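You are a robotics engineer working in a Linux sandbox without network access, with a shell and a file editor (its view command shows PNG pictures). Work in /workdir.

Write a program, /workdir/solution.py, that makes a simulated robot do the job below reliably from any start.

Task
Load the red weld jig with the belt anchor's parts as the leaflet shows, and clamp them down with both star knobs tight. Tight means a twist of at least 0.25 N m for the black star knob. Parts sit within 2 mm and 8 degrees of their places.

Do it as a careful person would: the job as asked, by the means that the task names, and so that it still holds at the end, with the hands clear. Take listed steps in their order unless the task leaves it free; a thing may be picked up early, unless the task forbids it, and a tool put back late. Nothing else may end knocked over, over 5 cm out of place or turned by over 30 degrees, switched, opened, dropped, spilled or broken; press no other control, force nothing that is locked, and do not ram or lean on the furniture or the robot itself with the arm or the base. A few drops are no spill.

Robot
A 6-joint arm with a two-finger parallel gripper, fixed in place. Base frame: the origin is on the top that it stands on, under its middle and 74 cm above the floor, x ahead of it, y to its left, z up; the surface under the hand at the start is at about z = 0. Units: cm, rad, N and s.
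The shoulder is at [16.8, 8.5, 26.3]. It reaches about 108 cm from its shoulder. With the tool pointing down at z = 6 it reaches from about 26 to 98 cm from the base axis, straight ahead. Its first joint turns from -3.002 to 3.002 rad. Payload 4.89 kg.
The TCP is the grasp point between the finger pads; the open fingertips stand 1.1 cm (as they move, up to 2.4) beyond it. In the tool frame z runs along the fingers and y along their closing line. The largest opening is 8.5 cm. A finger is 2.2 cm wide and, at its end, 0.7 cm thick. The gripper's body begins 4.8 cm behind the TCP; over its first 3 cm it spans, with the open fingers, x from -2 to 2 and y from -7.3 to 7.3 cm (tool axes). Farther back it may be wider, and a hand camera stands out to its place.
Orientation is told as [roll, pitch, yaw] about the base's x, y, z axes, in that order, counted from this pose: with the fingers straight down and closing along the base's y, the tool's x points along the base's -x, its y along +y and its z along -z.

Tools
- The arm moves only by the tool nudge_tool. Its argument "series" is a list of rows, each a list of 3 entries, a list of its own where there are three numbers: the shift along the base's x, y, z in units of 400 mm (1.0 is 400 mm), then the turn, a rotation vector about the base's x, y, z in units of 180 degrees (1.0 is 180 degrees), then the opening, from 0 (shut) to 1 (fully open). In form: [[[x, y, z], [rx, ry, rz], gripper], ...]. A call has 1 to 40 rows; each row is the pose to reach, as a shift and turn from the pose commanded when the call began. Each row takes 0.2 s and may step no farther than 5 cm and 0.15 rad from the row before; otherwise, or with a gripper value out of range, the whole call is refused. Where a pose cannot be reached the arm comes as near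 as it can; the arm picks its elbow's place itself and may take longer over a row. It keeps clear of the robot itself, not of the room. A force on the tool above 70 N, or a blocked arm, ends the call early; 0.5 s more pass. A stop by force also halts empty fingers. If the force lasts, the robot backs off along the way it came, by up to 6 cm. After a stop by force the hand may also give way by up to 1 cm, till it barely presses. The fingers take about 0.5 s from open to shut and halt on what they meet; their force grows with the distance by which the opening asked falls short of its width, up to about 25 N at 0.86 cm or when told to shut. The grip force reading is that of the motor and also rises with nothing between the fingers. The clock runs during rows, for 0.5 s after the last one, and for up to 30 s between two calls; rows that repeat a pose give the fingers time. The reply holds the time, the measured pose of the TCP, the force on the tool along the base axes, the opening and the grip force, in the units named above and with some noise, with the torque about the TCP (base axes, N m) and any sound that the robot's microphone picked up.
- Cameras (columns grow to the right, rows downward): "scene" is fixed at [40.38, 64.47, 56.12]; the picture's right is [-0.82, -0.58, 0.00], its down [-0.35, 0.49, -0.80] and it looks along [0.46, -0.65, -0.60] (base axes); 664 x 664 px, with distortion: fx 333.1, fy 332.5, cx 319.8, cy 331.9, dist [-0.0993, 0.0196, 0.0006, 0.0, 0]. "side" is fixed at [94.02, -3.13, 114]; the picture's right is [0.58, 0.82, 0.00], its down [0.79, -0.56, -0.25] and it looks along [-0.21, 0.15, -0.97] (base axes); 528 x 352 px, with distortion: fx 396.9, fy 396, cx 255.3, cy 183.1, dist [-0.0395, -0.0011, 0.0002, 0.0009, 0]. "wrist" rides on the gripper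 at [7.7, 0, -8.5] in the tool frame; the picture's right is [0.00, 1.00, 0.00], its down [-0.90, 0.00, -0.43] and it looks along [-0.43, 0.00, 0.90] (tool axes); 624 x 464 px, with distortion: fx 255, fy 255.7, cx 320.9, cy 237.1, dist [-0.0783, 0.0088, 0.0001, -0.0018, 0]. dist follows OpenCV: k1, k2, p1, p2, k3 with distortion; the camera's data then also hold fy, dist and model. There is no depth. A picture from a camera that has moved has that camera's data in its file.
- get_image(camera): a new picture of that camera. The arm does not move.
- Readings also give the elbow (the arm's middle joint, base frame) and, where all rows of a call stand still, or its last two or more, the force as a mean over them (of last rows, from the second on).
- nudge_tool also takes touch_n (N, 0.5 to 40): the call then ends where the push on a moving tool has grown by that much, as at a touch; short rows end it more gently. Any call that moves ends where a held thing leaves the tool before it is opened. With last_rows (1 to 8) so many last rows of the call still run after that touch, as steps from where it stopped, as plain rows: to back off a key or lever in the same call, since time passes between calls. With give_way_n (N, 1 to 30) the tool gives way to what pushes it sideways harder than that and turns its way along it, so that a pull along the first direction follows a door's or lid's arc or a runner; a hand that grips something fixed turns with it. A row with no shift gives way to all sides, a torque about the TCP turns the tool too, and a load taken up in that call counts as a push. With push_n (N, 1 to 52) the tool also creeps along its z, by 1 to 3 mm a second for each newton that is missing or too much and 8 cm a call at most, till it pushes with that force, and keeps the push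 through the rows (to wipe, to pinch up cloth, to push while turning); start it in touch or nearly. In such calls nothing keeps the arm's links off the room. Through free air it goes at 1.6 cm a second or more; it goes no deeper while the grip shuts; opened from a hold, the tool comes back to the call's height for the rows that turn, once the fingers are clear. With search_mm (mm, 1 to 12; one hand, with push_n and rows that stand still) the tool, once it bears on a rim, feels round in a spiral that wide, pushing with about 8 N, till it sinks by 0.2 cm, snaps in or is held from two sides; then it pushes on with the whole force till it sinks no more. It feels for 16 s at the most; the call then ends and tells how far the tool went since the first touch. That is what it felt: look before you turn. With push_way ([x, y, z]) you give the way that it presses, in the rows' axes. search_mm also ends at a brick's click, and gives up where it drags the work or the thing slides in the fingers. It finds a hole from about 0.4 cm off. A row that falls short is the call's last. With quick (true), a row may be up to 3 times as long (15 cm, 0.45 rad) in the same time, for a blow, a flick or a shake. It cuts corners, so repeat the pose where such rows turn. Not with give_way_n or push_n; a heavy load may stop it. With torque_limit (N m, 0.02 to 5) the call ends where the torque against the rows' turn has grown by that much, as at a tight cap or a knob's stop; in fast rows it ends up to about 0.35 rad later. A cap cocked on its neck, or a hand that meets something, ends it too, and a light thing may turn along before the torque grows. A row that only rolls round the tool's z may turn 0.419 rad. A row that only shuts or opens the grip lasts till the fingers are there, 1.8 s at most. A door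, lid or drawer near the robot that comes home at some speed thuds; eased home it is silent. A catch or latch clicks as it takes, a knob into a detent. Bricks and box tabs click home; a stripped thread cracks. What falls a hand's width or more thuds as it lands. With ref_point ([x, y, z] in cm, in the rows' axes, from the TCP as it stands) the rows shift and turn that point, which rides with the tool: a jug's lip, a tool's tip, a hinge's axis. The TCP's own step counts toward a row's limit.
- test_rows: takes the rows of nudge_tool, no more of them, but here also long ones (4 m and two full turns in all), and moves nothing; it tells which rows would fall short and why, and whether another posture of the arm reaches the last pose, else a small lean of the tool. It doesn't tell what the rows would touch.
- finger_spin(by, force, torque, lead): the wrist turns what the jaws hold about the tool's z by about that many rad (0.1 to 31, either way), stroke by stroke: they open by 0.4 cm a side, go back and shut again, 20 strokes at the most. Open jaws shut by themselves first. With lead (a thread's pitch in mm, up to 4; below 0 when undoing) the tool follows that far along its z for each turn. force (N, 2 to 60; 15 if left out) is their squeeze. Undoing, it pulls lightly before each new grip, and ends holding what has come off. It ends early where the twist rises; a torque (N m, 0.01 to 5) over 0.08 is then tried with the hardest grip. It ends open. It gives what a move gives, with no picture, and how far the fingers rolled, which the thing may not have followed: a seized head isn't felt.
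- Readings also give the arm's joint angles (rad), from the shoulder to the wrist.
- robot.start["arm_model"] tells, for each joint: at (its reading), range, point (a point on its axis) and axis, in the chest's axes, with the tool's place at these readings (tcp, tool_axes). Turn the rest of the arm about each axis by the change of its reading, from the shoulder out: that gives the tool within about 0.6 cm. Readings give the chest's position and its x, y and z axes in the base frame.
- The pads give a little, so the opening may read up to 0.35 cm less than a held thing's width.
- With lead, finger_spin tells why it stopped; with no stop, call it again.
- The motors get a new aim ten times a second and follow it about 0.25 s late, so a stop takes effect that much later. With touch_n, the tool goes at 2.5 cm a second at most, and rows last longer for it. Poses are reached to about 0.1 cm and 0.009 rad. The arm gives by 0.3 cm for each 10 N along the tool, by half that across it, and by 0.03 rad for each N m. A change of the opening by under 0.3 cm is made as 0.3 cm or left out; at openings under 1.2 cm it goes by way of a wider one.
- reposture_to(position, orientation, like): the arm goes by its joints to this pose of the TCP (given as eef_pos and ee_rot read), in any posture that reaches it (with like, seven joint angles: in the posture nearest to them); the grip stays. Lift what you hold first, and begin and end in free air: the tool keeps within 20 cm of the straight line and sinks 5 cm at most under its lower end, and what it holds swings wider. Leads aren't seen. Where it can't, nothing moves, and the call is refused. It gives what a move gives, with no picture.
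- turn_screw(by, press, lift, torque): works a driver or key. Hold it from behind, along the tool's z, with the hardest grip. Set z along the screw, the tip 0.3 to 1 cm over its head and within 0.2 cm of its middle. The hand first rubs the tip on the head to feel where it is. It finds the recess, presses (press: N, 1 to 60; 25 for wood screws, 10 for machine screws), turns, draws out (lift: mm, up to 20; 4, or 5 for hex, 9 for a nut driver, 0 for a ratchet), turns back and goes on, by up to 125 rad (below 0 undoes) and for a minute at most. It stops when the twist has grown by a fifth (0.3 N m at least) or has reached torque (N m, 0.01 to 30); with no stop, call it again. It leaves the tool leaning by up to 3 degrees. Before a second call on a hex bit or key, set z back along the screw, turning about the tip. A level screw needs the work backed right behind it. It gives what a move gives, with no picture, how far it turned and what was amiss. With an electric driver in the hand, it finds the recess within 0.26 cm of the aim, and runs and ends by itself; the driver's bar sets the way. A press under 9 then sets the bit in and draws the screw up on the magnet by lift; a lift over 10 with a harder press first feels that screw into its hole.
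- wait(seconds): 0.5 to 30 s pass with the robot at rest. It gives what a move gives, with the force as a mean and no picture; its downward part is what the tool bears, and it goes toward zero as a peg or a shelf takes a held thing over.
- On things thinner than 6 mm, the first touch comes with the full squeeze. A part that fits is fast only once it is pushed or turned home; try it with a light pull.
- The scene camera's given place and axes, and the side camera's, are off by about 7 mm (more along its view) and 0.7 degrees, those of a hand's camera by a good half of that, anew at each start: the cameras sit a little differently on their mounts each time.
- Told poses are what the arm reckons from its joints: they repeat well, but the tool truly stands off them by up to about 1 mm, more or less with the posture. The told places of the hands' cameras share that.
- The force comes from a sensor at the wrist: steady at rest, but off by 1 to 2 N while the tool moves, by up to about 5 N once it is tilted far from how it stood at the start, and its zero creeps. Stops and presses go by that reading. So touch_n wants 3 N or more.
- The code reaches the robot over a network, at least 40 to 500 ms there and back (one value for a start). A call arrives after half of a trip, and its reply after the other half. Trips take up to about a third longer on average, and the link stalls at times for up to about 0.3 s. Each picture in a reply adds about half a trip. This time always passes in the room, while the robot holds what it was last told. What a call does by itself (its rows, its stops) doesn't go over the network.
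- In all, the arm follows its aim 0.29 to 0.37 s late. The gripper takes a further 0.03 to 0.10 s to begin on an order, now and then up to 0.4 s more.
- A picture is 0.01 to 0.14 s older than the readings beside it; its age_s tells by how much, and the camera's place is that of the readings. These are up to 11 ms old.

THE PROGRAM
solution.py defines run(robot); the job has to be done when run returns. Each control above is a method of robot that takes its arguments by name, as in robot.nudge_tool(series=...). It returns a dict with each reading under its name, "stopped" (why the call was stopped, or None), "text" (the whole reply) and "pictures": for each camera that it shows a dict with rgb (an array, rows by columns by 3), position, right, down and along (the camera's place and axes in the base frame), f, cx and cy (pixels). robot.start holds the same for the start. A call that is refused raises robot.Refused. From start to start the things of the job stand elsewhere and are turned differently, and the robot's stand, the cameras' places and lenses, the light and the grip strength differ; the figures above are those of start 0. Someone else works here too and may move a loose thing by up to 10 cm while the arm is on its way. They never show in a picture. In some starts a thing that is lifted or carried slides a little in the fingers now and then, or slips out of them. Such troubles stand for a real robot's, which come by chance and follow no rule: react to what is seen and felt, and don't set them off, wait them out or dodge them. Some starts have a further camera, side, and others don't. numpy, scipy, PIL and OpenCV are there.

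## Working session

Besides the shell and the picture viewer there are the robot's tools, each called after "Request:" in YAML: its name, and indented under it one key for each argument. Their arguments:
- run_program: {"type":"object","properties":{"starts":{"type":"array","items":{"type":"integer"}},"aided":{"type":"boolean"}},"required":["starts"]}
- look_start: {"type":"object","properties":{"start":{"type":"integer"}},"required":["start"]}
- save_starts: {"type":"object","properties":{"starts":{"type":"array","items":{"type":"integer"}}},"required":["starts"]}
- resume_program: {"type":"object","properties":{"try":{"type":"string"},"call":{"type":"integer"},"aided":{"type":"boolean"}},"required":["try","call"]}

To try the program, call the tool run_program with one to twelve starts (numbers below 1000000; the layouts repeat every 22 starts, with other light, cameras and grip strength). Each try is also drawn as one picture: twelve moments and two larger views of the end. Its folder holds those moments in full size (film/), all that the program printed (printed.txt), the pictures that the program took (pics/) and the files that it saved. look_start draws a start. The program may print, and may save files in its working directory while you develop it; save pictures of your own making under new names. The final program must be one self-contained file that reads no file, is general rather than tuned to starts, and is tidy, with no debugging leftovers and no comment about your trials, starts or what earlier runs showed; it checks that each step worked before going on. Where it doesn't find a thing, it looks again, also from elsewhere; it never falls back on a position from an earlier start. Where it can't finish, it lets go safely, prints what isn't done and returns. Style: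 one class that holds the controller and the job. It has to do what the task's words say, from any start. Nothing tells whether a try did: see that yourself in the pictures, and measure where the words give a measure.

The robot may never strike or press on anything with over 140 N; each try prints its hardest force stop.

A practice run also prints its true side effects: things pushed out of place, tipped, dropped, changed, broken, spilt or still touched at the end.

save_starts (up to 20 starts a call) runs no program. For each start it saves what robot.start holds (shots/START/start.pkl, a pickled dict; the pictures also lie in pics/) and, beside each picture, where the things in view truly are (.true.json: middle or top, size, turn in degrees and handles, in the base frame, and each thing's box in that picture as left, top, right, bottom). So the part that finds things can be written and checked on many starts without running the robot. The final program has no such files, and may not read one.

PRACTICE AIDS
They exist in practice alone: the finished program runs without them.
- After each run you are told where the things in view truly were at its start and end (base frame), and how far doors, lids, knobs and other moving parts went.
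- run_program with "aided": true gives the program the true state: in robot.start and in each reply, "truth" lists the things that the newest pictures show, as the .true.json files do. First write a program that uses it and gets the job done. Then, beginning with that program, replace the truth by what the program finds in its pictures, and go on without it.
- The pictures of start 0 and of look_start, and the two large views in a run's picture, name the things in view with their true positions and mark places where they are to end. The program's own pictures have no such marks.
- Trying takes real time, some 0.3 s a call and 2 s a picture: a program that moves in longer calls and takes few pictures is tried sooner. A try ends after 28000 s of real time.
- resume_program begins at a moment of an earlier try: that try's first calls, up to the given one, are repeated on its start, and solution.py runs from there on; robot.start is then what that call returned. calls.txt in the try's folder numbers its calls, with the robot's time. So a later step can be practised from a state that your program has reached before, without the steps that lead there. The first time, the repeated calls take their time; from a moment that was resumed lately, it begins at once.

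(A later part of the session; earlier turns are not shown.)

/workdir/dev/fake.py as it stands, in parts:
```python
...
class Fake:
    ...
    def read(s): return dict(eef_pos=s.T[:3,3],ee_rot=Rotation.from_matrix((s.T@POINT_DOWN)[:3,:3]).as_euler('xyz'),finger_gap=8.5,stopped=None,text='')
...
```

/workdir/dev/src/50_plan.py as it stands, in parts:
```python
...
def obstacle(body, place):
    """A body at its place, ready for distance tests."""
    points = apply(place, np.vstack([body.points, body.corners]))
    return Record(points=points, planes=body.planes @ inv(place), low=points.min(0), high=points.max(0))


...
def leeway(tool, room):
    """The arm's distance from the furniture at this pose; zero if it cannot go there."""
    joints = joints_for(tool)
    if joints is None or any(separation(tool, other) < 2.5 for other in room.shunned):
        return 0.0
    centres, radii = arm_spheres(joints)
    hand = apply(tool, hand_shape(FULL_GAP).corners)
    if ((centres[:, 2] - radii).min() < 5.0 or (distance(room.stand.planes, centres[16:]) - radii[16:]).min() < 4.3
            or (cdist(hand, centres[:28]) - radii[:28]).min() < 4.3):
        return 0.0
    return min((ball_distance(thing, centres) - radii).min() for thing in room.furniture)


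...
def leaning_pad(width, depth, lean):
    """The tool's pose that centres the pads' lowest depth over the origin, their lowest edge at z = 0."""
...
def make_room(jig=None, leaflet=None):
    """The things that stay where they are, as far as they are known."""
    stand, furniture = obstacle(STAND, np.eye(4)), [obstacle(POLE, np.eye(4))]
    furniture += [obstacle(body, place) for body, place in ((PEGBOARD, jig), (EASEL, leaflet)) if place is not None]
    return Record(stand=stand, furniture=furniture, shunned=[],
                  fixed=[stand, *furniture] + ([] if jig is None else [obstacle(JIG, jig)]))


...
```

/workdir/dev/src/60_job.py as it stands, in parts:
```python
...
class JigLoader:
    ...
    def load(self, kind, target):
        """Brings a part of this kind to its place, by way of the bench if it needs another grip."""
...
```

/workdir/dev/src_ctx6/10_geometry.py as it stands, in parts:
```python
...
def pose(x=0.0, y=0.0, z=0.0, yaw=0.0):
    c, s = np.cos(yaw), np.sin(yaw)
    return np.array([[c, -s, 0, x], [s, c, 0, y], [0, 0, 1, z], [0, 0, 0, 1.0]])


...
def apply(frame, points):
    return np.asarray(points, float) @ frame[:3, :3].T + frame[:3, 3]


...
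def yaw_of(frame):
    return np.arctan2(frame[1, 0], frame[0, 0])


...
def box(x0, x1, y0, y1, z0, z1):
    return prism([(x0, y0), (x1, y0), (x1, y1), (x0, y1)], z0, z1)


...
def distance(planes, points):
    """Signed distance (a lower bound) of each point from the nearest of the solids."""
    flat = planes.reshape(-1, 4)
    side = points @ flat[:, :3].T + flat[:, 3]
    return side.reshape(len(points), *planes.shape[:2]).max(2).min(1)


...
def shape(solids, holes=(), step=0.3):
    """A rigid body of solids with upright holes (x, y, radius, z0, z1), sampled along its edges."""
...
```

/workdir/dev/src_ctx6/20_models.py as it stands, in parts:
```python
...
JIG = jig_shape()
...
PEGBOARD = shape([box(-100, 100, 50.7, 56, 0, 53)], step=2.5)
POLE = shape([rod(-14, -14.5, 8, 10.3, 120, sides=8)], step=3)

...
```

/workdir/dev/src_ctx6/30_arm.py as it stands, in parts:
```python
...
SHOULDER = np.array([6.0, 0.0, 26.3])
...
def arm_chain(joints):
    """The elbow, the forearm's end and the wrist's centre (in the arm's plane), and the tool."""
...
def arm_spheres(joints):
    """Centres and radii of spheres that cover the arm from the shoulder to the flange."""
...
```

```bash
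cd /workdir/dev/src; sed -n 1,290p 60_job.py
```

```text
# ----------------------------------------------------------------------------------------------
# The controller and the job
# ----------------------------------------------------------------------------------------------

SURVEY = ((-36, 8), (-30, -10), (0, -10), (30, -10), (36, 8), (0, 8))
OUTSKIRTS = ((-48, -12), (-45, 22), (-25, 12), (0, -20), (25, 12), (45, 22), (48, -12), (-32, 36), (32, 36))
ALL_ROUND = np.arange(12) * np.pi / 6
STEEP = (0.1, -0.1, 0.3, -0.3, 0.5, -0.5, 0.7, -0.7)
OBLIQUE = (-0.35, -0.2, -0.5, 0, 0.7, -0.7, 0.5, 0.2)
TOUCH = 8.0
TRIES = 20
PITCH, TIGHT = 0.125, 0.5
# Sideways offsets in the jig's axes with which a part feels for its way in: across the channel first, then all round.
WIGGLES = [radius * heading(np.radians(angle))[:2] for radius, angles in (
    (0, [0]), (0.14, [270, 90]), (0.27, [270, 90]), (0.14, [150, 330, 210, 30]),
    (0.25, [180, 0, 120, 300, 240, 60, 150, 330, 210, 30])) for angle in angles]


class Trouble(Exception):
    """The job cannot go on."""


class Setback(Trouble):
    """A step did not work, but may be begun anew."""


class JigLoader:
    """Finds the parts with the hand's camera and loads them into the jig one by one."""

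    def __init__(self, robot):
        self.robot = robot
        self.reading = robot.start
        self.told_mount = inv(self.tool) @ camera_pose(robot.start["pictures"]["wrist"])
        self.mount = self.told_mount
        self.gap = FULL_GAP
        self.jig = self.leaflet = self.leaflet_home = self.tint = self.held = None
        self.room = make_room()
        self.loose, self.loaded, self.lost = [], [], []

    # Moving

    @property
    def tool(self):
        frame = pose(*self.reading["eef_pos"])
        frame[:3, :3] = Rotation.from_euler("xyz", self.reading["ee_rot"]).as_matrix()
        return frame @ POINT_DOWN

    def things(self, but=None):
        return [obstacle(SHAPES[part.kind], part.place) for part in self.loose + self.loaded if part is not but]

    def follow(self, path, aim=None, **guard):
        """Runs the tool through the poses; tells whether it came to the last one.

        aim is the pose that was last commanded, needed where a contact holds the tool off it.
        """
        opening = 0.0 if self.held else self.gap / FULL_GAP
        for first in range(0, len(path), 40):
            stretch = path[first:first + 40]
            start = self.tool if aim is None else [aim, *path][first]
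            rows = [[((step - start)[:3, 3] / 40).tolist(), (rotation_vector(step @ inv(start)) / np.pi).tolist(),
                     opening] for step in stretch]
            self.reading = self.robot.nudge_tool(series=rows, **guard)
            if self.held and (self.reading["finger_gap"] < 0.1 or "left the tool" in str(self.reading["stopped"])):
                self.lose()
            if self.reading["stopped"] or norm((self.tool - stretch[-1])[:3, 3]) > 0.5:
                return False
        return True

    def move(self, path, aim=None):
        """Follows a path that should be free; if the arm is stopped, it backs off and shuns that pose."""
        start = self.tool
        if not self.follow([*path, path[-1]], aim):
            reached = np.argmin([separation(step, self.tool) for step in path])
            self.room.shunned.append(path[min(reached + 1, len(path) - 1)])
            back = [start, *path[:reached]][:-4:-1]
            self.follow([*straight(self.tool, back[0]), *back[1:]])
            raise Setback("the arm stopped on its way")

    def set_gap(self, gap):
        self.gap = gap
        self.follow([self.tool])

    def travel(self, goal, gap=None):
        """Goes to a pose by a free way."""
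        widest = self.held.width if self.held else max(self.gap, gap or 0)
        path = route(self.tool, goal, widest, self.room, self.things(), self.held)
        if path is None:
            self.room.shunned.append(goal)
            raise Setback("there is no free way")
        self.gap = gap or self.gap
        self.move(path)

    # Looking

    def fixtures(self):
        return [(JIG, self.jig), (EASEL, self.leaflet), (STAND, np.eye(4))]

    def look(self):
        picture = self.robot.get_image(camera="wrist")["pictures"]["wrist"]
        tool = camera_pose(picture) @ inv(self.told_mount)
        view = make_view(picture, tool, self.mount, self.reading["finger_gap"])
        if self.leaflet is not None:
            read_bench(view, self.tint, self.jig, self.fixtures())
        return view

    def look_at(self, point, span, yaws=ALL_ROUND, leans=STEEP):
        """A view of the point from this far, or None if the arm can't get one."""
        now, options = joints_for(self.tool, False), []
        blockers = [thing.planes for thing in (self.room.stand, *self.room.furniture)]
        for yaw, (rank, lean) in product(yaws, enumerate(leans)):
            tool = pose(yaw=yaw) @ tilt(0, lean) @ POINT_DOWN
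            tool = shifted(tool, point - apply(tool @ self.mount, span * unit(np.array([0, -0.2, 1]))))
            options.append((0.15 * abs(joints_for(tool, False) - now).sum() + 0.25 * rank, tool))
        things = self.things()
        free = (tool for _, tool in sorted(options, key=lambda option: option[0])
                if is_free(tool, FULL_GAP, self.room, things, margin=2.0)
                and not any(hidden(planes, point[None] + UP, (tool @ self.mount)[:3, 3])[0] for planes in blockers))
        for tool in islice(free, 3):
            with suppress(Setback):
                self.travel(tool, FULL_GAP)
                return self.look()
        return None

    def find_bench(self):
        """Finds the jig and the leaflet from high up."""
        self.room.shunned.clear()
        self.travel(raised(self.tool, 45, 6), FULL_GAP)
        for turn in (0, -0.3, 0.3, -0.7, 0.6, -1.1):
            self.travel(pose(*SHOULDER[:2], 0, turn) @ pose(54, -8, 56) @ tilt(0, 0.3) @ POINT_DOWN)
            overview = self.look()
            self.tint = wood_tint(overview)
            self.jig = find_jig(overview, self.tint)
            self.leaflet = None if self.jig is None else find_leaflet(overview, self.jig @ pose(0, 19), self.tint)
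            if self.leaflet is not None:
                self.room = make_room(self.jig, self.leaflet)
                return overview
        raise Setback("the jig and its leaflet are not in sight")

    def survey(self):
        """Fits the camera's mount to views of the jig from all sides, and finds the parts."""
        views = [self.find_bench()]
        yaws = sorted(yaw_of(self.jig) + np.arange(4) * np.pi / 2,
                      key=lambda yaw: joints_for(pose(*self.jig[:2, 3], 18, yaw) @ POINT_DOWN, False)[5])
        middle = apply(self.jig, [0, -1, 2])
        views += filter(None, (self.look_at(middle, 27, (yaw, yaw - 0.3, yaw + 0.3), (0, 0.2, -0.2)) for yaw in yaws))
        self.fit_mount(views)
        bench = list(filter(None, (self.look_at(apply(self.jig, [*spot, 0]), 38) for spot in SURVEY)))
        self.fit_mount(views + bench)
        for view in bench:
            read_bench(view, self.tint, self.jig, self.fixtures())
        self.loose = find_parts(bench, self.missing(), [], toppled=False)

    def fit_mount(self, views):
        mount, jig, support = calibrate(views, self.mount, self.jig)
        if support < 0.4:
            raise Setback("the views of the jig do not agree")
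        self.mount, self.jig = mount, jig
        for view in views:
            view.camera = view.tool @ self.mount
        self.leaflet = fit_place(views, LEAFLET, self.leaflet, (10, 7, 5, 4, 3, 2, 2), spread=(2, 2, 0.1))[0]
        self.room = make_room(self.jig, self.leaflet)

    def missing(self):
        """The kinds of the parts whose places are not known."""
        kinds = [kind for kind, _ in PLAN]
        for part in self.loose + self.loaded + [self.held] * bool(self.held):
            kinds.remove(part.kind)
        return kinds

    def forget(self, parts):
        """Notes that these parts have to be sought anew, first round the places where they were."""
        self.loose = [other for other in self.loose if not any(other is part for part in parts)]
        self.lost += [(part.kind, part.place[:3, 3], is_perched(part.kind, part.place)) for part in parts]

    def forget_gone(self, view, but=None):
        """Forgets the parts that the view no longer shows in their places; tells whether there were any."""
        gone = [part for part in self.loose
                if part is not but and is_gone(view, part, [other for other in self.loose if other is not part])]
        self.forget(gone)
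        return bool(gone)

    def covers(self, parts=()):
        return [(JIG, self.jig), *((SHAPES[part.kind], part.place) for part in [*self.loaded, *parts])]

    def seek_on_bench(self, kind, spot):
        """Seeks the missing parts on the bench round a spot, from two sides."""
        first = self.look_at(spot, 29, leans=OBLIQUE)
        if first:
            across = yaw_of(self.tool @ POINT_DOWN) + np.linspace(1.3, 2 * np.pi - 1.3, 9)
            views = [first, *filter(None, [self.look_at(spot, 29, across, OBLIQUE)])]
            for view in views:
                self.forget_gone(view)
            self.loose += find_parts(views, self.missing(), self.loose, toppled=True)

    def seek_fallen(self, kind, spot):
        """Seeks a missing part round a spot from four sides, also on top of other things."""
        sides = yaw_of(self.jig) + np.add.outer(np.arange(4) * np.pi / 2, [0, 0.4, -0.4])
        views = list(filter(None, (self.look_at(spot + 3 * UP, 27, yaws, OBLIQUE) for yaws in sides)))
        if len(views) > 1:
            near = [part for part in self.loose if norm(part.place[:3, 3] - spot) < 25]
            place, merit = find_fallen(views, kind, spot, self.covers(near))
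            if merit > SURE_FALLEN and is_perched(kind, place):
                self.loose.append(Record(kind=kind, place=place))
            else:
                self.loose += find_parts(views, self.missing(), self.loose, toppled=True)

    def search(self, kind, around, fell=False):
        """Looks round a point, then over the bench and the jig, till a missing part of this kind shows."""
        around, known = around * [1, 1, 0], [part for part in self.loose if part.kind == kind]
        steps = [(self.seek_on_bench, apply(self.jig, [*spot, 0])) for spot in SURVEY + OUTSKIRTS]
        steps += [(self.seek_fallen, apply(self.jig, [s * 8, 0, 0])) for s in SIDES]
        first = [(seek, around) for seek in (self.seek_on_bench, self.seek_fallen)[::-1 if fell else 1]]
        for seek, spot in first + sorted(steps, key=lambda step: norm(step[1] - around)):
            if kind not in self.missing() or any(part.kind == kind and all(part is not old for old in known) for part in self.loose):
                return
            seek(kind, spot)

    def find_lost(self):
        while self.lost:
            self.search(*self.lost[0])
            del self.lost[0]

    # The leaflet, where it stands in the arm's way

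    def sight_leaflet(self):
        """Finds the leaflet anew, near the place where it should be."""
        for yaws in (ALL_ROUND, *np.split(ALL_ROUND, 4)):
            view = self.look_at(apply(self.leaflet, [0, 0, 6]), 44, yaws)
            place = view and find_leaflet(view, self.leaflet, self.tint)
            if place is not None:
                self.leaflet, self.room = place, make_room(self.jig, place)
                return
        raise Setback("the leaflet is not in sight")

    def carry_leaflet(self, path):
        """Pinches the leaflet's top edge and carries it along the path, just off the bench."""
        self.travel(shifted(path[0], UP * EDGE_RISE), FULL_GAP)
        if self.follow([*straight(self.tool, path[0], 0.5), path[0]], touch_n=TOUCH):
            self.set_gap(0.0)
            self.follow([self.tool] * 2)
            self.follow([*(shifted(tool, UP * 0.6) for tool in path), *[path[-1]] * 2], touch_n=2 * TOUCH)
            place = self.tool @ inv(path[0]) @ self.leaflet
            self.leaflet = pose(*place[:2, 3], 0, yaw_of(place))
            self.room = make_room(self.jig, self.leaflet)
            self.set_gap(FULL_GAP)
        self.follow(straight(self.tool, shifted(self.tool, UP * EDGE_RISE), 1.0))
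        self.sight_leaflet()

    def clear_leaflet(self, tool):
        """Moves the leaflet out of the way of a tool pose; if parts stand in its own way, tells those instead."""
        self.sight_leaflet()
        bare, things = make_room(self.jig), self.things()
        grips = [(part, choose_grip(part, None, bare, [])) for part in self.loose]
        tools = [tool, *(part.place @ inv(grip.hold) for part, grip in grips if grip)]
        for goal in leaflet_places(self.leaflet, self.jig, tools, things):
            path = plan_carry(self.leaflet, goal, self.jig, 0.6)
            if path:
                in_the_way = list(compress(self.loose, swept(self.leaflet, goal, things)))
                if not in_the_way:
                    self.leaflet_home = self.leaflet if self.leaflet_home is None else self.leaflet_home
                    self.carry_leaflet(path)
                return in_the_way
        raise Trouble("the leaflet stands in the way and cannot be moved")

    def return_leaflet(self):
        """Puts the leaflet back if it has been moved."""
        if self.leaflet_home is None:
            return
        self.sight_leaflet()
        if separation(self.leaflet, self.leaflet_home) > 2:
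            path = plan_carry(self.leaflet, self.leaflet_home, self.jig, 0.1)
            if path and not any(swept(self.leaflet, self.leaflet_home, self.things())):
                self.carry_leaflet(path)
        if separation(self.leaflet, self.leaflet_home) > 3:
            raise Setback("the leaflet is not back in its place")

    # Taking and setting down

    def best_pick(self, parts, target=None):
        """Of these parts the one that is best to take, with its grip, or None."""
        plans = [(part, choose_grip(part, target, self.room, self.things(but=part))) for part in parts]
        return min((plan for plan in plans if plan[1]), key=lambda plan: plan[1].cost, default=None)

    def plan_pick(self, kind, target):
        """The part of this kind that is best to take, else one that is in the way, with its grip."""
        if not any(part.kind == kind for part in self.loose):
            self.search(kind, self.jig[:3, 3])
        parts = [part for part in self.loose if is_perched(part.kind, part.place)][:1]
        parts = parts or [part for part in self.loose if part.kind == kind]
        if not parts:
```

```bash
cd /workdir/dev/src; sed -n 290,540p 60_job.py; cat 90_debug.py
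```

```text
        if not parts:
            raise Trouble(f"no {kind} is in sight")
        if plan := self.best_pick(parts, target if parts[0].kind == kind else None):
            return plan
        hemmed = [obstacle(SHAPES[part.kind], part.place) for part in parts if choose_grip(part, None, self.room, [])]
        gaps = [(clearance(obstacle(SHAPES[other.kind], other.place), hemmed, 7), other)
                for other in self.loose if other.kind != kind]
        for gap, other in sorted(gaps, key=lambda each: each[0]):
            if plan := gap < 7 and self.best_pick([other]):
                return plan
        if self.room.shunned:
            self.room.shunned.clear()
            raise Setback(f"no grip on the {kind} has worked")
        for part in parts:
            if grip := not hemmed and choose_grip(part, None, make_room(self.jig), []):
                if plan := self.best_pick(self.clear_leaflet(part.place @ inv(grip.hold))):
                    return plan
                raise Setback("the leaflet stood in the way")
        raise Trouble(f"the {parts[0].kind} cannot be gripped")

    def sight_part(self, view, part, others):
        """The part's place as a close view shows it, or None if it is not there."""
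        if is_perched(part.kind, part.place):
            place, support = fit_place([view], SHAPES[part.kind], part.place, (3, 2, 2, 1.5), self.covers(others), [0.05] * 3 + [0.02] * 3)
            return place if support > LEAST_MERIT else None
        seen = examine([view], [covered_by(view, others)], part.kind, part.place)
        if seen and seen.merit > SURE_MERIT:
            return seen.place
        place, support = fit_place([view], SHAPES[part.kind], part.place, covers=view.fixtures)
        return place if support > SURE_OUTLINE else None

    def pick(self, part, grip):
        """Takes a part up, after a close look at it and its neighbours."""
        self.travel(shifted(part.place @ inv(grip.hold), grip.lift.way * STAND_OFF), max(grip.lift.gap, 3.0))
        view = self.look()
        others = [other for other in self.loose if other is not part]
        place = self.sight_part(view, part, others)
        if place is None:
            self.room.shunned.append(part.place @ inv(grip.hold))
            self.forget([part])
            raise Setback(f"the {part.kind} is not where it was")
        part.place = place
        grip.lift = way_out(grip, part, self.room, self.things(but=part))
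        if self.forget_gone(view, but=part) or grip.lift is None:
            raise Setback(f"things round the {part.kind} have moved")
        tool, way, self.gap = part.place @ inv(grip.hold), grip.lift.way, grip.lift.gap
        above = shifted(tool, way * STAND_OFF)
        self.move([*straight(self.tool, above), *straight(above, shifted(tool, way * 5))])
        if self.follow([*straight(self.tool, tool, 0.4), tool], touch_n=TOUCH):
            self.set_gap(0.0)
            self.follow([self.tool] * 2)
            least, most = (grip.width / 2, grip.lift.gap - 0.4) if grip.skew else (grip.width - 0.45, grip.width + 0.3)
            if max(least, 0.1) < self.reading["finger_gap"] < most:
                self.held, self.loose, grip.hold, grip.skew = grip, others, grip.squared, 0.0
                return self.move([*straight(tool, shifted(tool, way), 0.4), *straight(shifted(tool, way), above, 2)], tool)
            self.set_gap(grip.lift.gap)
        self.room.shunned.append(tool)
        self.forget([part] + [other for other in others if norm((other.place - tool)[:2, 3]) < 14])
        self.follow(straight(self.tool, above, 1.5))
        raise Setback(f"the fingers did not close on the {part.kind}")

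    def let_go(self, gap):
        """Opens the fingers a little and draws the hand back."""
        self.held = None
        self.set_gap(gap)
        start = self.tool
        clear = shifted(start, UP * 2)
        self.follow([*straight(start, clear, 0.7), *straight(clear, shifted(start, UP * STAND_OFF), 2.5),
                     shifted(start, UP * STAND_OFF)])

    def park(self, target=None):
        """Sets the held part down on a free spot in easy reach, to take it anew."""
        grip = self.held
        tool = choose_parking(grip, self.tool[:3, 3], target, self.jig, self.room, self.things())
        if tool is None:
            raise Trouble("there is no free spot on the bench")
        self.travel(shifted(tool, UP * STAND_OFF))
        self.move(straight(self.tool, shifted(tool, UP * 4)))
        self.follow([*straight(self.tool, shifted(tool, UP * 0.8), 0.4),
                     *straight(shifted(tool, UP * 0.8), shifted(tool, -UP * 0.05), 0.15)], touch_n=5)
        self.let_go(min(grip.lift.gap + 1, FULL_GAP))
        self.lost.append((grip.kind, (tool @ grip.hold)[:3, 3], False))

    def lose(self):
        """Clears the hand after a slip and notes where to seek the part."""
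        kind, gap = self.held.kind, self.reading["finger_gap"]
        self.lost.append((kind, self.tool[:3, 3], True))
        self.let_go(min(gap + 0.8, FULL_GAP) * (gap > 0.1))
        raise Setback(f"the {kind} slipped from the fingers")

    # Loading

    def sight_jig(self, view):
        """The jig's place as this view shows it, so that the arm's own errors cancel."""
        covers = self.covers()[1:]
        if self.held:
            covers.append((SHAPES[self.held.kind], view.tool @ self.held.hold))
        relative = inv(view.camera) @ self.jig
        x, support = fit_edges([view], JIG, lambda x: [relative @ pose(*x)], (0.1, 0.1, 0.05, 0.003),
                               (3, 2, 2, 1.5), covers)
        return self.jig @ pose(*x) if support > 0.4 and norm(x[:3]) < 0.4 else self.jig

    def lower(self, path, wiggles):
        """Follows a path down to its end; where the part catches, yields to the pin or tries a little aside."""
        aside, level, touch = np.zeros(3), np.inf, TOUCH if self.held.width > 1 else 0.75 * TOUCH
        self.follow(path, touch_n=touch)
        while self.tool[2, 3] > path[-1][2, 3] + 0.67:
            rest = [step for step in path if step[2, 3] < self.tool[2, 3]]
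            here = shifted(rest[0], UP * (self.tool - rest[0])[2, 3])
            if here[2, 3] < level - 0.7:
                level, yielded, untried = here[2, 3], (self.tool - here)[:3, 3], list(wiggles)
            if not untried:
                return False
            aim, aside = shifted(here, aside), yielded + self.jig[:3, :2] @ untried.pop(0)
            steps = [shifted(step, aside) for step in [*(shifted(here, UP * rise) for rise in (0.3, 0.3, 0.15, 0)), *rest]]
            self.follow([shifted(aim, UP * 0.2), *steps], aim, touch_n=touch)
        return True

    def catch_thread(self, path, wiggles):
        """Sets the held knob on its stud and turns it in a little; tells whether it then holds against a light pull."""
        last_steps = [step for step in path if step[2, 3] < path[-1][2, 3] + 1.9]
        for wiggle in wiggles:
            steps = [shifted(step, self.jig[:3, :2] @ wiggle) for step in last_steps]
            self.move(straight(self.tool, steps[0], 1.0))
            if self.follow(steps, touch_n=5):
                return False
            knob = self.tool @ self.held.hold
            self.follow([knob @ pose(0, 0, -0.05 - PITCH * turn / (2 * np.pi), -turn) @ inv(self.held.hold)
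                         for turn in np.arange(1, 12) * 0.14])
            if not self.follow(straight(self.tool, shifted(self.tool, UP * 0.6), 0.1), touch_n=5):
                return True
        return False

    def tighten(self, gap):
        """Centres the fingers on the knob that has caught its thread, and spins it tight."""
        knob, self.held = self.tool @ self.held.hold, None
        self.set_gap(gap)
        self.follow(straight(self.tool, pose(*knob[:2, 3], self.tool[2, 3], yaw_of(self.tool @ POINT_DOWN)) @ POINT_DOWN))
        for _ in range(5):
            self.reading = self.robot.finger_spin(by=25, lead=10 * PITCH, torque=TIGHT)
            if "rose to the torque" in self.reading["text"]:
                return
        self.let_go(gap)
        raise Trouble("the knob does not come tight")

    def insert(self, target):
        """Lowers the held part onto its pins and lets go; gives the part as it should now sit, or None."""
        grip = self.held
        for wiggles in (WIGGLES[:9], WIGGLES, WIGGLES):
            entry = way_in(grip, self.jig @ target, self.room, self.things())
            if entry is None:
                return None
            local = inv(self.jig) @ entry.place
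            self.travel(shifted(entry.place, UP * (HOVER - local[2, 3])) @ inv(grip.hold))
            view = self.look()
            before = self.tool @ grip.hold
            grip.hold, support = fit_hold(view, self.mount, grip)
            if support < 0.3:
                return None
            if not same_place(grip.kind, before, self.tool @ grip.hold, 0.4):
                continue
            jig = self.sight_jig(view)
            path = [jig @ step @ inv(grip.hold) for step in descent(grip.kind, local)]
            self.move(straight(self.tool, path[0]))
            if (self.catch_thread if grip.kind == "knob" else self.lower)(path, wiggles):
                if grip.kind == "knob":
                    self.tighten(entry.gap)
                self.let_go(entry.gap)
                return Record(kind=grip.kind, place=self.jig @ local)
            self.move(straight(self.tool, shifted(self.tool, UP * (path[0] - self.tool)[2, 3]), 1.0))
        return None

    def is_seated(self, part, view):
        """Whether the view shows the part in its place in the jig."""
        jig = self.sight_jig(view)
        error, support = fit_seat(view, part.kind, jig @ inv(self.jig) @ part.place, self.covers())
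        return support > 0.45 and norm(error[:3]) < 0.2 and (abs(error[3]) < 0.12 or part.kind in ("knob", "tube"))

    def check_seat(self, part):
        """Counts a part as loaded if it shows in its seat, from here or from one of four sides; tells whether it does."""
        sides = (self.look_at(part.place[:3, 3], 22, yaw_of(self.jig) + yaw + np.array([0, 0.4, -0.4]))
                 for yaw in np.arange(4) * np.pi / 2)
        if self.is_seated(part, self.look()) or any(view and self.is_seated(part, view) for view in sides):
            self.loaded.append(part)
            return True
        return False

    def has_fallen_home(self, kind, target):
        """Whether a part that slipped has dropped into its seat; a knob would not be screwed on."""
        for part in self.loose:
            if (part.kind == kind != "knob" and same_place(kind, part.place, self.jig @ target, 0.5)
                    and self.check_seat(Record(kind=kind, place=self.jig @ target))):
                self.loose = [other for other in self.loose if other is not part]
                return True
        return False

    def load(self, kind, target):
        """Brings a part of this kind to its place, by way of the bench if it needs another grip."""
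        if not self.held:
            self.find_lost()
            if self.has_fallen_home(kind, target):
                return
            self.pick(*self.plan_pick(kind, self.jig @ target))
        wanted = self.held.kind == kind
        part = wanted and self.held.direct and self.insert(target)
        if not part:
            self.park(self.jig @ target if wanted else None)
            raise Setback(f"the {kind} does not go in")
        if not self.check_seat(part):
            self.forget([part])
            raise (Trouble if kind == "knob" else Setback)(f"the {kind} is not in its seat")

    # The job

    def persist(self, step, *arguments):
        """Runs a step, and begins it anew after each setback."""
        for tries_left in reversed(range(TRIES)):
            try:
                return step(*arguments)
            except Setback:
                if not tries_left:
                    raise

    def withdraw(self):
        """Sets down what is still held, puts the leaflet back and takes the hand clear."""
        self.room.shunned.clear()
        if self.held:
            self.park()
        self.return_leaflet()
        if self.jig is not None and not self.look_at(self.jig[:3, 3], 38):
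            raise Setback("there is no free way up")

    def work(self):
        try:
            self.persist(self.survey)
            for kind, target in PLAN:
                self.room.shunned.clear()
                self.persist(self.load, kind, target)
        except (Trouble, self.robot.Refused) as trouble:
            print(f"Stopped, as {trouble}. Not loaded:", ", ".join(kind for kind, _ in PLAN[len(self.loaded):]))
        try:
            self.persist(self.withdraw)
        except (Trouble, self.robot.Refused) as trouble:
            print(f"Not cleared up, as {trouble}.")


def run(robot):
    JigLoader(robot).work()


import sys, pickle, time, traceback, copy
np.set_printoptions(precision=2, suppress=True, linewidth=200)
LOG = open('log.txt', 'w'); T0 = time.time(); CALLS = [0]; NV = [0]; LEANT = []; ME = []; TRUTH = []; SETBACKS = []; DROPS = {}
def log(*a):
    print('[%d t%.0f r%.0f]' % (CALLS[0], ME[0].reading.get('t', 0) if ME else 0, time.time() - T0), *a, file=LOG, flush=True)
def six(T): return '%s %s' % (T[:3, 3].round(2), (rotation_vector(T) * 57.3).round(1))
class Spy:
    def __init__(s, r): s.r = r; s.start = r.start; s.Refused = r.Refused
    def __getattr__(s, n):
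        def f(**k):
            CALLS[0] += 1; o = getattr(s.r, n)(**k)
            if o.get('truth'): TRUTH[:] = o['truth']
            if 'leant' in o['text'] and not LEANT: LEANT.append(1); log('  ! LEANT', o['text'].replace('\n', ' '))
            if n != 'get_image' and (o['stopped'] or n != 'nudge_tool' or 'reach' in o['text'] or 'sound' in o['text'].lower() or 'heard' in o['text']):
                log('  !', n, ' '.join(l for l in o['text'].split('\n') if not l.startswith(('joint', 'elbow', 'chest', 't:', 'ee_rot'))).replace('the force on the tool changed by as much as was asked; the commanded pose now lies on the row\'s line, as far along as the tool got', 'TOUCH').replace('; the commanded pose is now the measured one', '')[:600])
            elif n == 'nudge_tool' and 'touch_n' in k: log('  guarded end F', o['ft_force'], 'gap', o['finger_gap'])
            return o
        return f
def wrapf(name, show):
    f = globals()[name]
    def g(*a, **k):
        o = f(*a, **k); show(o, *a, **k); return o
    globals()[name] = g
def overlay(view, items, name):
    im = np.clip(view.tones * 150, 0, 255).astype(np.uint8); im = cv2.resize(im, None, fx=2, fy=2, interpolation=cv2.INTER_CUBIC)
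    for body, rel, col in items:
        for q in project(view, apply(rel, body.points[visible_edges(view, body, rel)[0]])): cv2.circle(im, tuple(np.rint(q * 2 + .5).astype(int)), 1, col, -1)
    cv2.imwrite('o%03d_%s.jpg' % (NV[0], name), im[..., ::-1])
def s_hold(o, view, mount, grip):
    log('  hold', grip.kind, 'sup %.2f' % o[1], 'd', (o[0] - grip.hold)[:3, 3], (rotation_vector(o[0] @ inv(grip.hold)) * 57.3).round(1), 'gap', view.gap)
    overlay(view, [(SHAPES[grip.kind], inv(mount) @ o[0], (255, 0, 0))], 'hold')
wrapf('fit_hold', s_hold)
def s_seat(o, view, kind, place, covers):
    x, sup = o; log('  seat', kind, x[:3], 'yaw %.1f sup %.2f' % (57.3 * x[3], sup))
    overlay(view, [(SHAPES[kind], inv(view.camera) @ pose(*x[:3]) @ place @ pose(yaw=x[3]), (255, 0, 0))], 'seat')
wrapf('fit_seat', s_seat)
wrapf('find_parts', lambda o, views, wanted, known, toppled: log('  find', wanted if len(wanted) < 6 else len(wanted), '->', [(p.kind, p.place[:2, 3].round(1).tolist(), round(float(p.merit), 2), *([] if p.place[2, 2] > .9 else ['DOWN', (-p.place[2, :3]).round(1).tolist()])) for p in o]))
def s_ex(o, views, taken, kind, place):
    if traceback.extract_stack()[-3].name not in ('find_parts', '<listcomp>'):
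        log('  seen', kind, o and ('%.2f' % o.merit, (o.place - place)[:2, 3], round(57.3 * yaw_of(o.place @ inv(place)), 1)))
        if o: overlay(views[0], [(SHAPES[kind], inv(views[0].camera) @ o.place, (255, 0, 0))], 'seen')
wrapf('examine', s_ex)
def s_fallen(o, views, kind, spot, covers):
    J = inv(ME[0].jig); c = SHAPES[kind].corners; mid = apply(J @ o[0], (c.max(0) + c.min(0)) / 2)
    log('  fallen', kind, 'views', len(views), 'merit %.2f' % o[1], 'mid', mid, 'down', -o[0][2, :3], 'perched', is_perched(kind, o[0]), 'truth', [apply(J, t['centre']) for t in TRUTH if 'centre' in t and norm((apply(J, t['centre']) - mid)[:2]) < 3])
    for i, v in enumerate(views): overlay(v, [(SHAPES[kind], inv(v.camera) @ o[0], (255, 0, 0))], 'fall%d' % i)
wrapf('find_fallen', s_fallen)
class Debug(JigLoader):
    def state(s): return {k: v for k, v in s.__dict__.items() if k not in ('robot', 'reading')}
    def look(s):
        if s.held and len(s.loaded) in DROPS:
            s.follow(straight(s.tool, shifted(s.tool, s.jig[:3, :3] @ DROPS.pop(len(s.loaded))), 0.5))
            held, s.held = s.held, None; s.set_gap(min(held.width + 1, FULL_GAP)); s.follow([s.tool] * 3); s.set_gap(0.0); s.held = held; s.lose()
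        v = JigLoader.look(s); NV[0] = CALLS[0]
        pickle.dump(dict(tool=v.tool, mount=s.mount, gap=v.gap, hold=s.held and s.held.hold, held=s.held and s.held.kind, loose=[(p.kind, p.place) for p in s.loose], loaded=[(p.kind, p.place) for p in s.loaded]), open('v%03d.pkl' % NV[0], 'wb')); return v
    def persist(s, step, *a):
        if step == s.load:
            n = len(s.loaded); pickle.dump(s.state(), open('st%02d_c%d.pkl' % (n, CALLS[0]), 'wb'))
            if n == 0: pickle.dump(dict(jig=s.jig, leaflet=s.leaflet, parts=[(p.kind, p.place) for p in s.loose]), open('world.pkl', 'wb'))
            log('LOAD', n, a[0])
        def logged(*a):
            try: return step(*a)
            except Exception as e:
                log(' SETBACK' if isinstance(e, Setback) else ' TROUBLE', repr(e))
                SETBACKS.append(len(s.loaded))
                if SETBACKS.count(len(s.loaded)) > 8 or CALLS[0] > 800: raise SystemExit('debug abort')
                if isinstance(e, Setback): pickle.dump(s.state(), open('st%02d_c%d.pkl' % (len(s.loaded), CALLS[0]), 'wb'))
                raise
        return JigLoader.persist(s, logged, *a)
    def survey(s):
        if not RESUME: JigLoader.survey(s)
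    def pick(s, part, grip):
        T = part.place @ inv(grip.hold)
        log(' pick', part.kind, part.place[:2, 3], 'lean %.0f w %.1f skew %.1f gap %.1f cost %.1f lee %.1f' % (57.3 * np.arccos(min(1, -T[2, 2])), grip.width, grip.skew, grip.lift.gap, grip.cost, leeway(T, s.room)), 'direct' if grip.direct else 'park')
        o = JigLoader.pick(s, part, grip); log(' picked gap', s.reading['finger_gap'], 'F', s.reading['ft_force']); return o
    def follow(s, path, aim=None, **guard):
        ok = JigLoader.follow(s, path, aim, **guard)
        if not ok and not s.reading['stopped']: log('  ! SHORT by', (s.tool - path[-1])[:3, 3], 'F', s.reading['ft_force'], s.reading['text'].replace('\n', ' ')[-200:])
        return ok
    def set_gap(s, gap):
        if s.gap == 0 and sys._getframe(1).f_code.co_name == 'pick': log('  reopen from gap', s.reading['finger_gap'])
        return JigLoader.set_gap(s, gap)
    def sight_jig(s, view):
        j = JigLoader.sight_jig(s, view); log('  jig', six(inv(s.jig) @ j)); return j
    def lose(s):
        log(' SLIP', s.held.kind, 'in jig', (inv(s.jig) @ s.tool)[:3, 3]); return JigLoader.lose(s)
    def catch_thread(s, path, w):
        c = CALLS[0]; o = JigLoader.catch_thread(s, path, w); log('  lower', o, 'calls', (CALLS[0] - c) // 4, 'left %.2f' % ((s.tool - path[-1])[2, 3] - .12), 'aside', inv(s.jig)[:2, :3] @ (s.tool - path[-1])[:3, 3]); return o
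    def lower(s, path, w):
        c = CALLS[0]; o = JigLoader.lower(s, path, w); log('  lower', o, 'calls', CALLS[0] - c, 'left %.2f' % ((s.tool - path[-1])[2, 3] - .12), 'aside', inv(s.jig)[:2, :3] @ (s.tool - path[-1])[:3, 3]); return o
    def sight_leaflet(s):
        a = s.leaflet; JigLoader.sight_leaflet(s); log('  leaflet in jig', six(inv(s.jig) @ s.leaflet), 'vs expected', six(inv(a) @ s.leaflet))
    def park(s, target=None):
        log(' park'); return JigLoader.park(s, target)
    def let_go(s, gap):
        if s.held: log('  let go at', six(inv(s.jig) @ s.tool @ s.held.hold), 'F', s.reading['ft_force'], 'gap %.1f' % gap)
        return JigLoader.let_go(s, gap)
def run(robot):
    spy = Spy(robot)
    if RESUME and 'wrist' not in robot.start.get('pictures', {}): spy.start = dict(robot.start, pictures=robot.get_image(camera='wrist')['pictures'])
    j = Debug(spy); ME.append(j)
    try:
        if RESUME:
            j.__dict__.update(pickle.load(open(RESUME, 'rb'))); j.room = make_room(j.jig, j.leaflet); CALLS[0] = int(RESUME.split('_c')[-1][:-4])
            full = list(PLAN); n = len(j.loaded)
            class Rest(list):
                def __iter__(s): return iter(full if sys._getframe(1).f_code.co_name != 'work' else full[n:])
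            globals()['PLAN'] = Rest(full)
        j.work()
    except BaseException:
        log(traceback.format_exc()); print(traceback.format_exc().strip().split('\n')[-1])
    log('END')
```

```bash
cd /workdir/dev; cat build.sh; cat > t40.py <<'EOF'
import sys, pickle, glob
src = ''.join(open(f).read() for f in sorted(glob.glob('/workdir/dev/src/[0-6]*.py')))
exec(src)
np.set_printoptions(precision=2, suppress=True, linewidth=200)
st = pickle.load(open(sorted(glob.glob('/workdir/runs/033_start40/st*.pkl'))[-1], 'rb'))
J = st['jig']
j = np.array([-0.483,0.949,1.672,2.948,0.705,1.976])
c, r = arm_spheres(j)
print(arm_chain(j)[3])
jig = obstacle(JIG, J)
for i, (a, b) in enumerate(zip(c, r)):
    if a[2] < 25: print(i, a, apply(inv(J), a), b, (cdist([a], jig.points).min() - b).round(2))
EOF
python t40.py; ls /workdir/runs/033_start40/ | head -80; grep -n "LEANT" -B12 -A6 /workdir/runs/033_start40/log.txt | cut -c1-900
```

```text
#!/bin/bash
# build.sh [resume pickle]
cd /workdir/dev
(for f in src/[0-6]*.py; do cat $f; echo; echo; done; echo "RESUME = '$1'"; cat src/90_debug.py) > ../solution.py
python3 -m py_compile ../solution.py
[[ 0.41  0.74  0.54 81.47]
 [ 0.46 -0.68  0.58 -3.63]
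 [ 0.79  0.01 -0.61  5.4 ]
 [ 0.    0.    0.    1.  ]]
25 [ 50.72 -23.45  23.23] [-9.27 -8.04 23.23] 4.1 11.14
26 [ 52.29 -24.28  20.14] [-7.7  -8.87 20.14] 4.1 8.36
27 [ 53.86 -25.1   17.05] [-6.13 -9.69 17.05] 4.1 6.07
28 [ 52.7  -27.31  17.05] [ -7.29 -11.9   17.05] 4.2 6.49
29 [ 54.55 -23.79  17.05] [-5.44 -8.38 17.05] 4.2 5.78
30 [ 56.39 -20.27  17.05] [-3.6  -4.86 17.05] 4.2 5.17
31 [ 58.24 -16.75  17.05] [-1.75 -1.34 17.05] 4.2 3.98
32 [ 60.08 -13.23  17.05] [ 0.09  2.18 17.05] 4.2 4.45
33 [ 57.99 -12.14  16.25] [-2.    3.28 16.25] 4.2 3.71
34 [ 61.48 -13.96  17.58] [ 1.49  1.45 17.58] 4.2 4.54
35 [ 64.96 -15.79  18.92] [ 4.97 -0.38 18.92] 4.2 5.97
36 [ 68.45 -17.62  20.25] [ 8.46 -2.2  20.25] 4.2 8.28
37 [ 67.1  -19.06  21.79] [ 7.11 -3.65 21.79] 4.2 9.67
38 [ 68.45 -17.62  20.25] [ 8.46 -2.2  20.25] 4.2 8.28
39 [ 69.79 -16.17  18.72] [ 9.8  -0.76 18.72] 4.2 7.24
40 [ 71.14 -14.73  17.18] [11.15  0.69 17.18] 4.2 6.67
41 [ 72.48 -13.28  15.65] [12.49  2.13 15.65] 4.2 6.65
42 [ 73.83 -11.84  14.11] [13.84  3.58 14.11] 4.2 5.83
calls.txt
film
film.png
log.txt
o319_fall0.jpg
o319_fall1.jpg
o319_fall2.jpg
o319_fall3.jpg
o321_seen.jpg
o333_fall0.jpg
o333_fall1.jpg
o333_fall2.jpg
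o333_fall3.jpg
o335_seen.jpg
o351_seen.jpg
o358_hold.jpg
o363_seat.jpg
o365_seen.jpg
o372_hold.jpg
o377_seat.jpg
o379_seen.jpg
o391_seen.jpg
o398_hold.jpg
o403_seat.jpg
o405_seen.jpg
o412_hold.jpg
o417_seat.jpg
o419_seen.jpg
o439_fall0.jpg
o439_fall1.jpg
o439_fall2.jpg
o439_fall3.jpg
o457_seen.jpg
o464_hold.jpg
o469_seat.jpg
o471_seen.jpg
o491_fall0.jpg
o491_fall1.jpg
o491_fall2.jpg
o491_fall3.jpg
o509_seen.jpg
o516_hold.jpg
o521_seat.jpg
o523_seen.jpg
o530_hold.jpg
o542_seat.jpg
o544_seen.jpg
o564_fall0.jpg
o564_fall1.jpg
o564_fall2.jpg
o564_fall3.jpg
o582_seen.jpg
o598_seen.jpg
o614_seen.jpg
o621_hold.jpg
o626_seat.jpg
o628_seen.jpg
o635_hold.jpg
o648_seat.jpg
o650_seen.jpg
o666_seen.jpg
o686_fall0.jpg
o686_fall1.jpg
o686_fall2.jpg
o686_fall3.jpg
o704_seen.jpg
o720_fall0.jpg
o720_fall1.jpg
o720_fall2.jpg
o720_fall3.jpg
o722_seen.jpg
o738_seen.jpg
o754_seen.jpg
o769_fall0.jpg
o769_fall1.jpg
o769_fall2.jpg
o769_fall3.jpg
o771_seen.jpg
o778_hold.jpg
o791_seat.jpg
247-[724 t2210 r1958]   guarded end F [3.5, 1.8, 2.0] gap 5.85
248-[727 t2220 r1963]  picked gap 4.14 F [3.0, 2.0, 1.9]
249-[727 t2220 r1963]  park
250-[730 t2231 r1982]   guarded end F [3.3, -1.2, 1.7] gap 4.14
251-[730 t2235 r1982]   let go at [21.2  13.    1.86] [ -93.   -74.4 -117.9] F [3.3, -1.2, 1.7] gap 6.9
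252-[732 t2239 r1984]  SETBACK Setback('the knob does not go in')
253-[736 t2248 r1995]   find ['knob'] -> [('knob', [81.1, -2.4], 0.49, 'DOWN', [-0.0, 1.0, -0.0])]
254-[736 t2248 r1996]  pick knob [81.12 -2.43] lean 38 w 4.1 skew 0.0 gap 5.9 cost 13.8 lee 4.7 park
255-[738 t2256 r2003]   seen knob ('0.77', array([-0.08, -0.05]), np.float64(0.2))
256-[740 t2259 r2006]   guarded end F [-1.4, -0.3, -1.3] gap 5.92
257-[743 t2269 r2013]  picked gap 4.22 F [-1.2, -0.5, -3.0]
258-[743 t2269 r2013]  park
259:[746 t2275 r2025]   ! LEANT t: 2279.0 eef_pos: [81.48, -3.63, 5.36] ee_rot: [0.016, 0.909, -2.299] ft_force: [4.4, -1.0, 2.0] ft_torque: [-0.13, 0.56, 0.43] finger_gap: 4.22 finger_force: 30.1 joint angles: [-0.483, 0.949, 0.0, 1.672, 2.948, 0.705, 1.976] elbow: [36.89, -15.41, 51.01] joints allow a turn about the tool's z of: [1.047, -4.887] the forearm leant on something, up to 80 N chest position: [-0.0, 0.01, 26.29] chest axes: [[1.0, 0.0, 0.0], [0.0, 1.0, 0.0], [0.0, 0.0, 1.0]] hardest press of base, trunk or arm so far: 80 N stops so far: 1 stopped in row 10: the arm was blocked (forearm on something outside); the commanded pose is now the measured one
260-[746 t2275 r2025]   ! nudge_tool eef_pos: [81.48, -3.63, 5.36] ft_force: [4.4, -1.0, 2.0] ft_torque: [-0.13, 0.56, 0.43] finger_gap: 4.22 finger_force: 30.1 the forearm leant on something, up to 80 N hardest press of base, trunk or arm so far: 80 N stops so far: 1 stopped in row 10: the arm was blocked (forearm on something outside)
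261-[746 t2279 r2025]   let go at [22.9  13.3   2.86] [ -0.3  -0.5 -42.4] F [4.4, -1.0, 2.0] gap 6.9
262-[748 t2283 r2029]  SETBACK Setback('the knob does not go in')
263-[752 t2292 r2038]   find ['knob'] -> [('knob', [82.9, -2.0], 0.74)]
264-[752 t2292 r2038]  pick knob [82.93 -2.04] lean 0 w 3.7 skew 0.0 gap 5.5 cost 0.0 lee 5.7 direct
265-[754 t2297 r2043]   seen knob ('0.75', array([ 0.02, -0.  ]), np.float64(0.2))
```

```bash
cd /workdir/dev; python - <<'EOF'
import re
p='src/20_models.py'; s=open(p).read()
s=s.replace('''POLE = shape(''','''CLUTTER = shape([box(-15, 15, -10, 8.8, 0, 10), box(-200, 200, -200, 200, 0, 4)], step=50)
POLE = shape(''')
open(p,'w').write(s)
p='src/50_plan.py'; s=open(p).read()
s=s.replace('''    if ((centres[:, 2] - radii).min() < 5.0 or (distance(room.stand.planes, centres[16:]) - radii[16:]).min() < 4.3
            or (cdist(hand, centres[:28]) - radii[:28]).min() < 4.3):
''','''    if ((centres[:, 2] - radii).min() < 5.0 or (distance(room.clutter, centres[16:37]) - radii[16:37]).min() < 5.0
            or (distance(room.stand.planes, centres[16:]) - radii[16:]).min() < 4.3
            or (cdist(hand, centres[:28]) - radii[:28]).min() < 4.3):
''')
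s=s.replace('''    return Record(stand=stand, furniture=furniture, shunned=[],
''','''    return Record(stand=stand, furniture=furniture, shunned=[], clutter=CLUTTER.planes @ inv(pose() if jig is None else jig),
''')
open(p,'w').write(s)
EOF
cat plan2.py; ls worlds; ls ../runs/027_start32 | grep -v jpg | grep -v '^v' | head -40; python sm.py '027_start32' | head -60
```

```text
import pickle,glob,sys,time,numpy as np
exec(''.join(open(f).read()+'\n\n' for f in sorted(glob.glob('/workdir/dev/src/[0-6]*.py'))))
np.set_printoptions(precision=1,suppress=True,linewidth=200)
class Rob:
    class Refused(Exception): pass
class Dry(JigLoader):
    def __init__(s,w):
        s.robot=Rob; s.T=w['jig']@pose(0,-8,35); s.T=pose(*s.T[:3,3])@POINT_DOWN; s.gap=FULL_GAP; s.jig=w['jig']; s.leaflet=w['leaflet']; s.leaflet_home=s.held=None
        s.room=make_room(s.jig,s.leaflet); s.loose=[Record(kind=k,place=p) for k,p in w['parts']]; s.loaded=[]; s.lost=[]; s.jig_views=[]; s.out=[]
        s.mount=np.eye(4); s.mount[:3]=np.array([[0,1,0],[-.9,0,-.43],[-.43,0,.9],[7.7,0,-8.5]]).T; s.reading=dict(finger_gap=1)
    @property
    def tool(s): return s.T
    def follow(s,path,aim=None,**k): s.T=path[-1]; return True
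    def look(s): return Record(tool=s.T)
    def survey(s): pass
    def sight_leaflet(s): pass
    def search(s,*a): pass
    def carry_leaflet(s,path):
        a=s.leaflet; JigLoader.carry_leaflet(s,path); s.out.append('LEAFLET by %s yaw %.1f'%(inv(s.jig)[:2,:3]@(s.leaflet-a)[:3,3],yaw_of(inv(a)@s.leaflet)))
    def pick(s,part,g):
        s.travel(shifted(part.place@inv(g.hold),g.lift.way*STAND_OFF),max(g.lift.gap,3.0))
        if g.cost>3.5 or not g.direct: s.out.append('%s r%.0f c%.1f lean%.0f w%.1f%s'%(part.kind,norm(part.place[:2,3]-SHOULDER[:2]),g.cost,np.degrees(np.arccos(min(1,-(part.place@inv(g.hold))[2,2]))),g.width,'' if g.direct else ' PARK%.1f'%g.skew))
        s.held=g; s.loose=[o for o in s.loose if o is not part]; g.hold,g.skew=g.squared,0.0
    def let_go(s,gap):
        s.last=s.held; s.at=s.T@s.held.hold; JigLoader.let_go(s,gap)
    def park(s,target=None):
        JigLoader.park(s,target); s.lost.clear(); s.loose.append(Record(kind=s.last.kind,place=settled(s.last.kind,s.at)))
    def insert(s,target):
        e=way_in(s.held,s.jig@target,s.room,s.things())
        if e is None: return None
        k=s.held.kind; local=inv(s.jig)@e.place; s.travel(shifted(e.place,UP*(HOVER-local[2,3]))@inv(s.held.hold)); s.T=e.place@inv(s.held.hold); s.let_go(e.gap); return Record(kind=k,place=e.place)
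    def check_seat(s,p): s.loaded.append(p); return True
    def has_fallen_home(s,*a): return False
    def persist(s,step,*a):
        def f(*a):
            try: return step(*a)
            except Setback as e:
                if 'does not go in' not in str(e): s.out.append('<%s>'%e)
                raise
        return JigLoader.persist(s,f,*a)
def simulate(w):
    d=Dry(w); d.work(); return d.out
if __name__=='__main__':
  for a in sys.argv[1:]:
    t=time.time(); w=pickle.load(open(f'worlds/{a}.pkl' if a.isdigit() else a,'rb')); o=simulate(w); print(a,'%.0fs'%(time.time()-t),'; '.join(o),flush=True)
0.pkl
1.pkl
10.pkl
11.pkl
12.pkl
13.pkl
14.pkl
15.pkl
16.pkl
17.pkl
18.pkl
19.pkl
2.pkl
20.pkl
21.pkl
3.pkl
4.pkl
5.pkl
6.pkl
7.pkl
8.pkl
9.pkl
calls.txt
film
film.png
log.txt
pics
printed.txt
solution.py
st00_c23.pkl
st00_c31.pkl
st01_c50.pkl
st01_c58.pkl
st01_c62.pkl
world.pkl
== 027_start32 [68 t180 r276] END
  23  | find 19 -> 18 min 0.40
  31 0 block | SETBACK Setback('the fingers did not close on the block')
  35 0 block | find 6 -> 6 min 0.57
  47 0 block | lower True calls 2 left -0.08 aside [ 0.11 -0.09]
  50 1 block | pick block [77.84 64.77] lean 31 w 4.4 skew -0.6 gap 8.5 cost 9.0 lee 2.5 park
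  58 1 block | SETBACK Setback('the fingers did not close on the block')
  62 1 block | find ['block'] -> [('block', [80.0, 66.3], 0.87)]
  62 1 block | SETBACK Setback('no grip on the block has worked')
  64 1 block | TROUBLE Trouble('the leaflet cannot be moved')
  min {'seen': 0.85, 'hold': 0.88, 'seat': 0.9}
```

```bash
cd /workdir/dev; cat > t41.py <<'EOF'
import sys, pickle, glob
src = ''.join(open(f).read()+'\n' for f in sorted(glob.glob('/workdir/dev/src/[0-6]*.py')))
exec(src)
np.set_printoptions(precision=1, suppress=True, linewidth=200)
st = pickle.load(open('/workdir/runs/027_start32/st01_c62.pkl', 'rb'))
J, L = st['jig'], st['leaflet']
print('jig', J[:3,3], np.degrees(yaw_of(J)), 'leaflet', (inv(J)@L)[:3,3], np.degrees(yaw_of(inv(J)@L)))
for p in st['loose']: print(p.kind, p.place[:2,3], (inv(J)@p.place)[:2,3], round(np.degrees(yaw_of(p.place))))
room = make_room(J, L); bare = make_room(J)
b = [p for p in st['loose'] if p.kind=='block'][0]
rad = np.arctan2(*(b.place[:2,3]-SHOULDER[:2])[::-1]); print('radial', np.degrees(rad))
for name, rm in (('room', room), ('bare', bare)):
  for lean in (0.3,0.42,0.54,0.66,0.78,0.9,1.02):
    row=[]
    for d in np.arange(-6,7)*0.25:
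        best=0
        for flip in (0,np.pi):
            t = pose(*b.place[:2,3],1.0,rad+d+flip) @ leaning_pad(0.0, 0.5, -lean if flip==0 else lean)
            best=max(best,leeway(t,rm))
        row.append(best)
    print(name, lean, np.array(row), (t[:3,2]))
EOF
python t41.py
```

```text
jig [60.3 17.3  0. ] 44.975570001234736 leaflet [-1.9 20.3  0. ] 5.615938113651255
strap [61.9 35.9] [14.3 12. ] 121
tube [50.9 27.9] [ 0.9 14.1] 4
bracket [83.8 47.2] [37.8  4.5] 69
nut [76.1 33.2] [22.5  0.1] 0
bracket [23.8 -8.5] [-44.1   7.5] -2
nut [62.  56.1] [28.6 26.3] 62
knob [94.6 36.6] [ 37.9 -10.6] 44
channel [74.6  8.2] [  3.7 -16.6] 41
doubler [42.4  8.6] [-18.9   6.5] 147
bulkhead [85.3 35.9] [30.8 -4.5] 124
plate [71.4 42. ] [25.4  9.6] 26
knob [32.1  1.8] [-30.9   9. ] 6
strap [ 48.5 -20. ] [-34.7 -18.1] -132
nut [53.4 -3.3] [-19.4  -9.7] 47
nut [41.2 -1.8] [-27.  -0.] 23
bulkhead [59.7 -4.5] [-15.8 -15. ] -132
tube [40.   2.4] [-24.9   3.8] 0
block [80.  66.3] [48.5 20.7] 92
radial 41.85848320061467
room 0.3 [0 0 0 0 0 0 0 0 0 0 0 0 0] [-0.2  0.2 -1. ]
room 0.42 [0 0 0 0 0 0 0 0 0 0 0 0 0] [-0.2  0.3 -0.9]
room 0.54 [0.  0.  0.  0.  0.  0.3 0.2 0.  0.  0.  0.  0.  0. ] [-0.3  0.4 -0.9]
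room 0.66 [0 0 0 0 0 0 0 0 0 0 0 0 0] [-0.4  0.5 -0.8]
room 0.78 [0 0 0 0 0 0 0 0 0 0 0 0 0] [-0.4  0.6 -0.7]
room 0.9 [0 0 0 0 0 0 0 0 0 0 0 0 0] [-0.5  0.6 -0.6]
room 1.02 [0 0 0 0 0 0 0 0 0 0 0 0 0] [-0.5  0.7 -0.5]
bare 0.3 [0 0 0 0 0 0 0 0 0 0 0 0 0] [-0.2  0.2 -1. ]
bare 0.42 [0.  0.  0.  0.  5.7 5.8 5.8 5.9 6.  0.  0.  0.  0. ] [-0.2  0.3 -0.9]
bare 0.54 [0.  0.  0.  5.6 5.7 5.8 5.9 6.  6.1 6.2 0.  0.  0. ] [-0.3  0.4 -0.9]
bare 0.66 [0.  0.  0.  4.8 0.  0.  0.  0.  0.  0.  6.4 0.  0. ] [-0.4  0.5 -0.8]
bare 0.78 [0. 0. 0. 4. 0. 0. 0. 0. 0. 0. 0. 0. 0.] [-0.4  0.6 -0.7]
bare 0.9 [0 0 0 0 0 0 0 0 0 0 0 0 0] [-0.5  0.6 -0.6]
bare 1.02 [0 0 0 0 0 0 0 0 0 0 0 0 0] [-0.5  0.7 -0.5]
```

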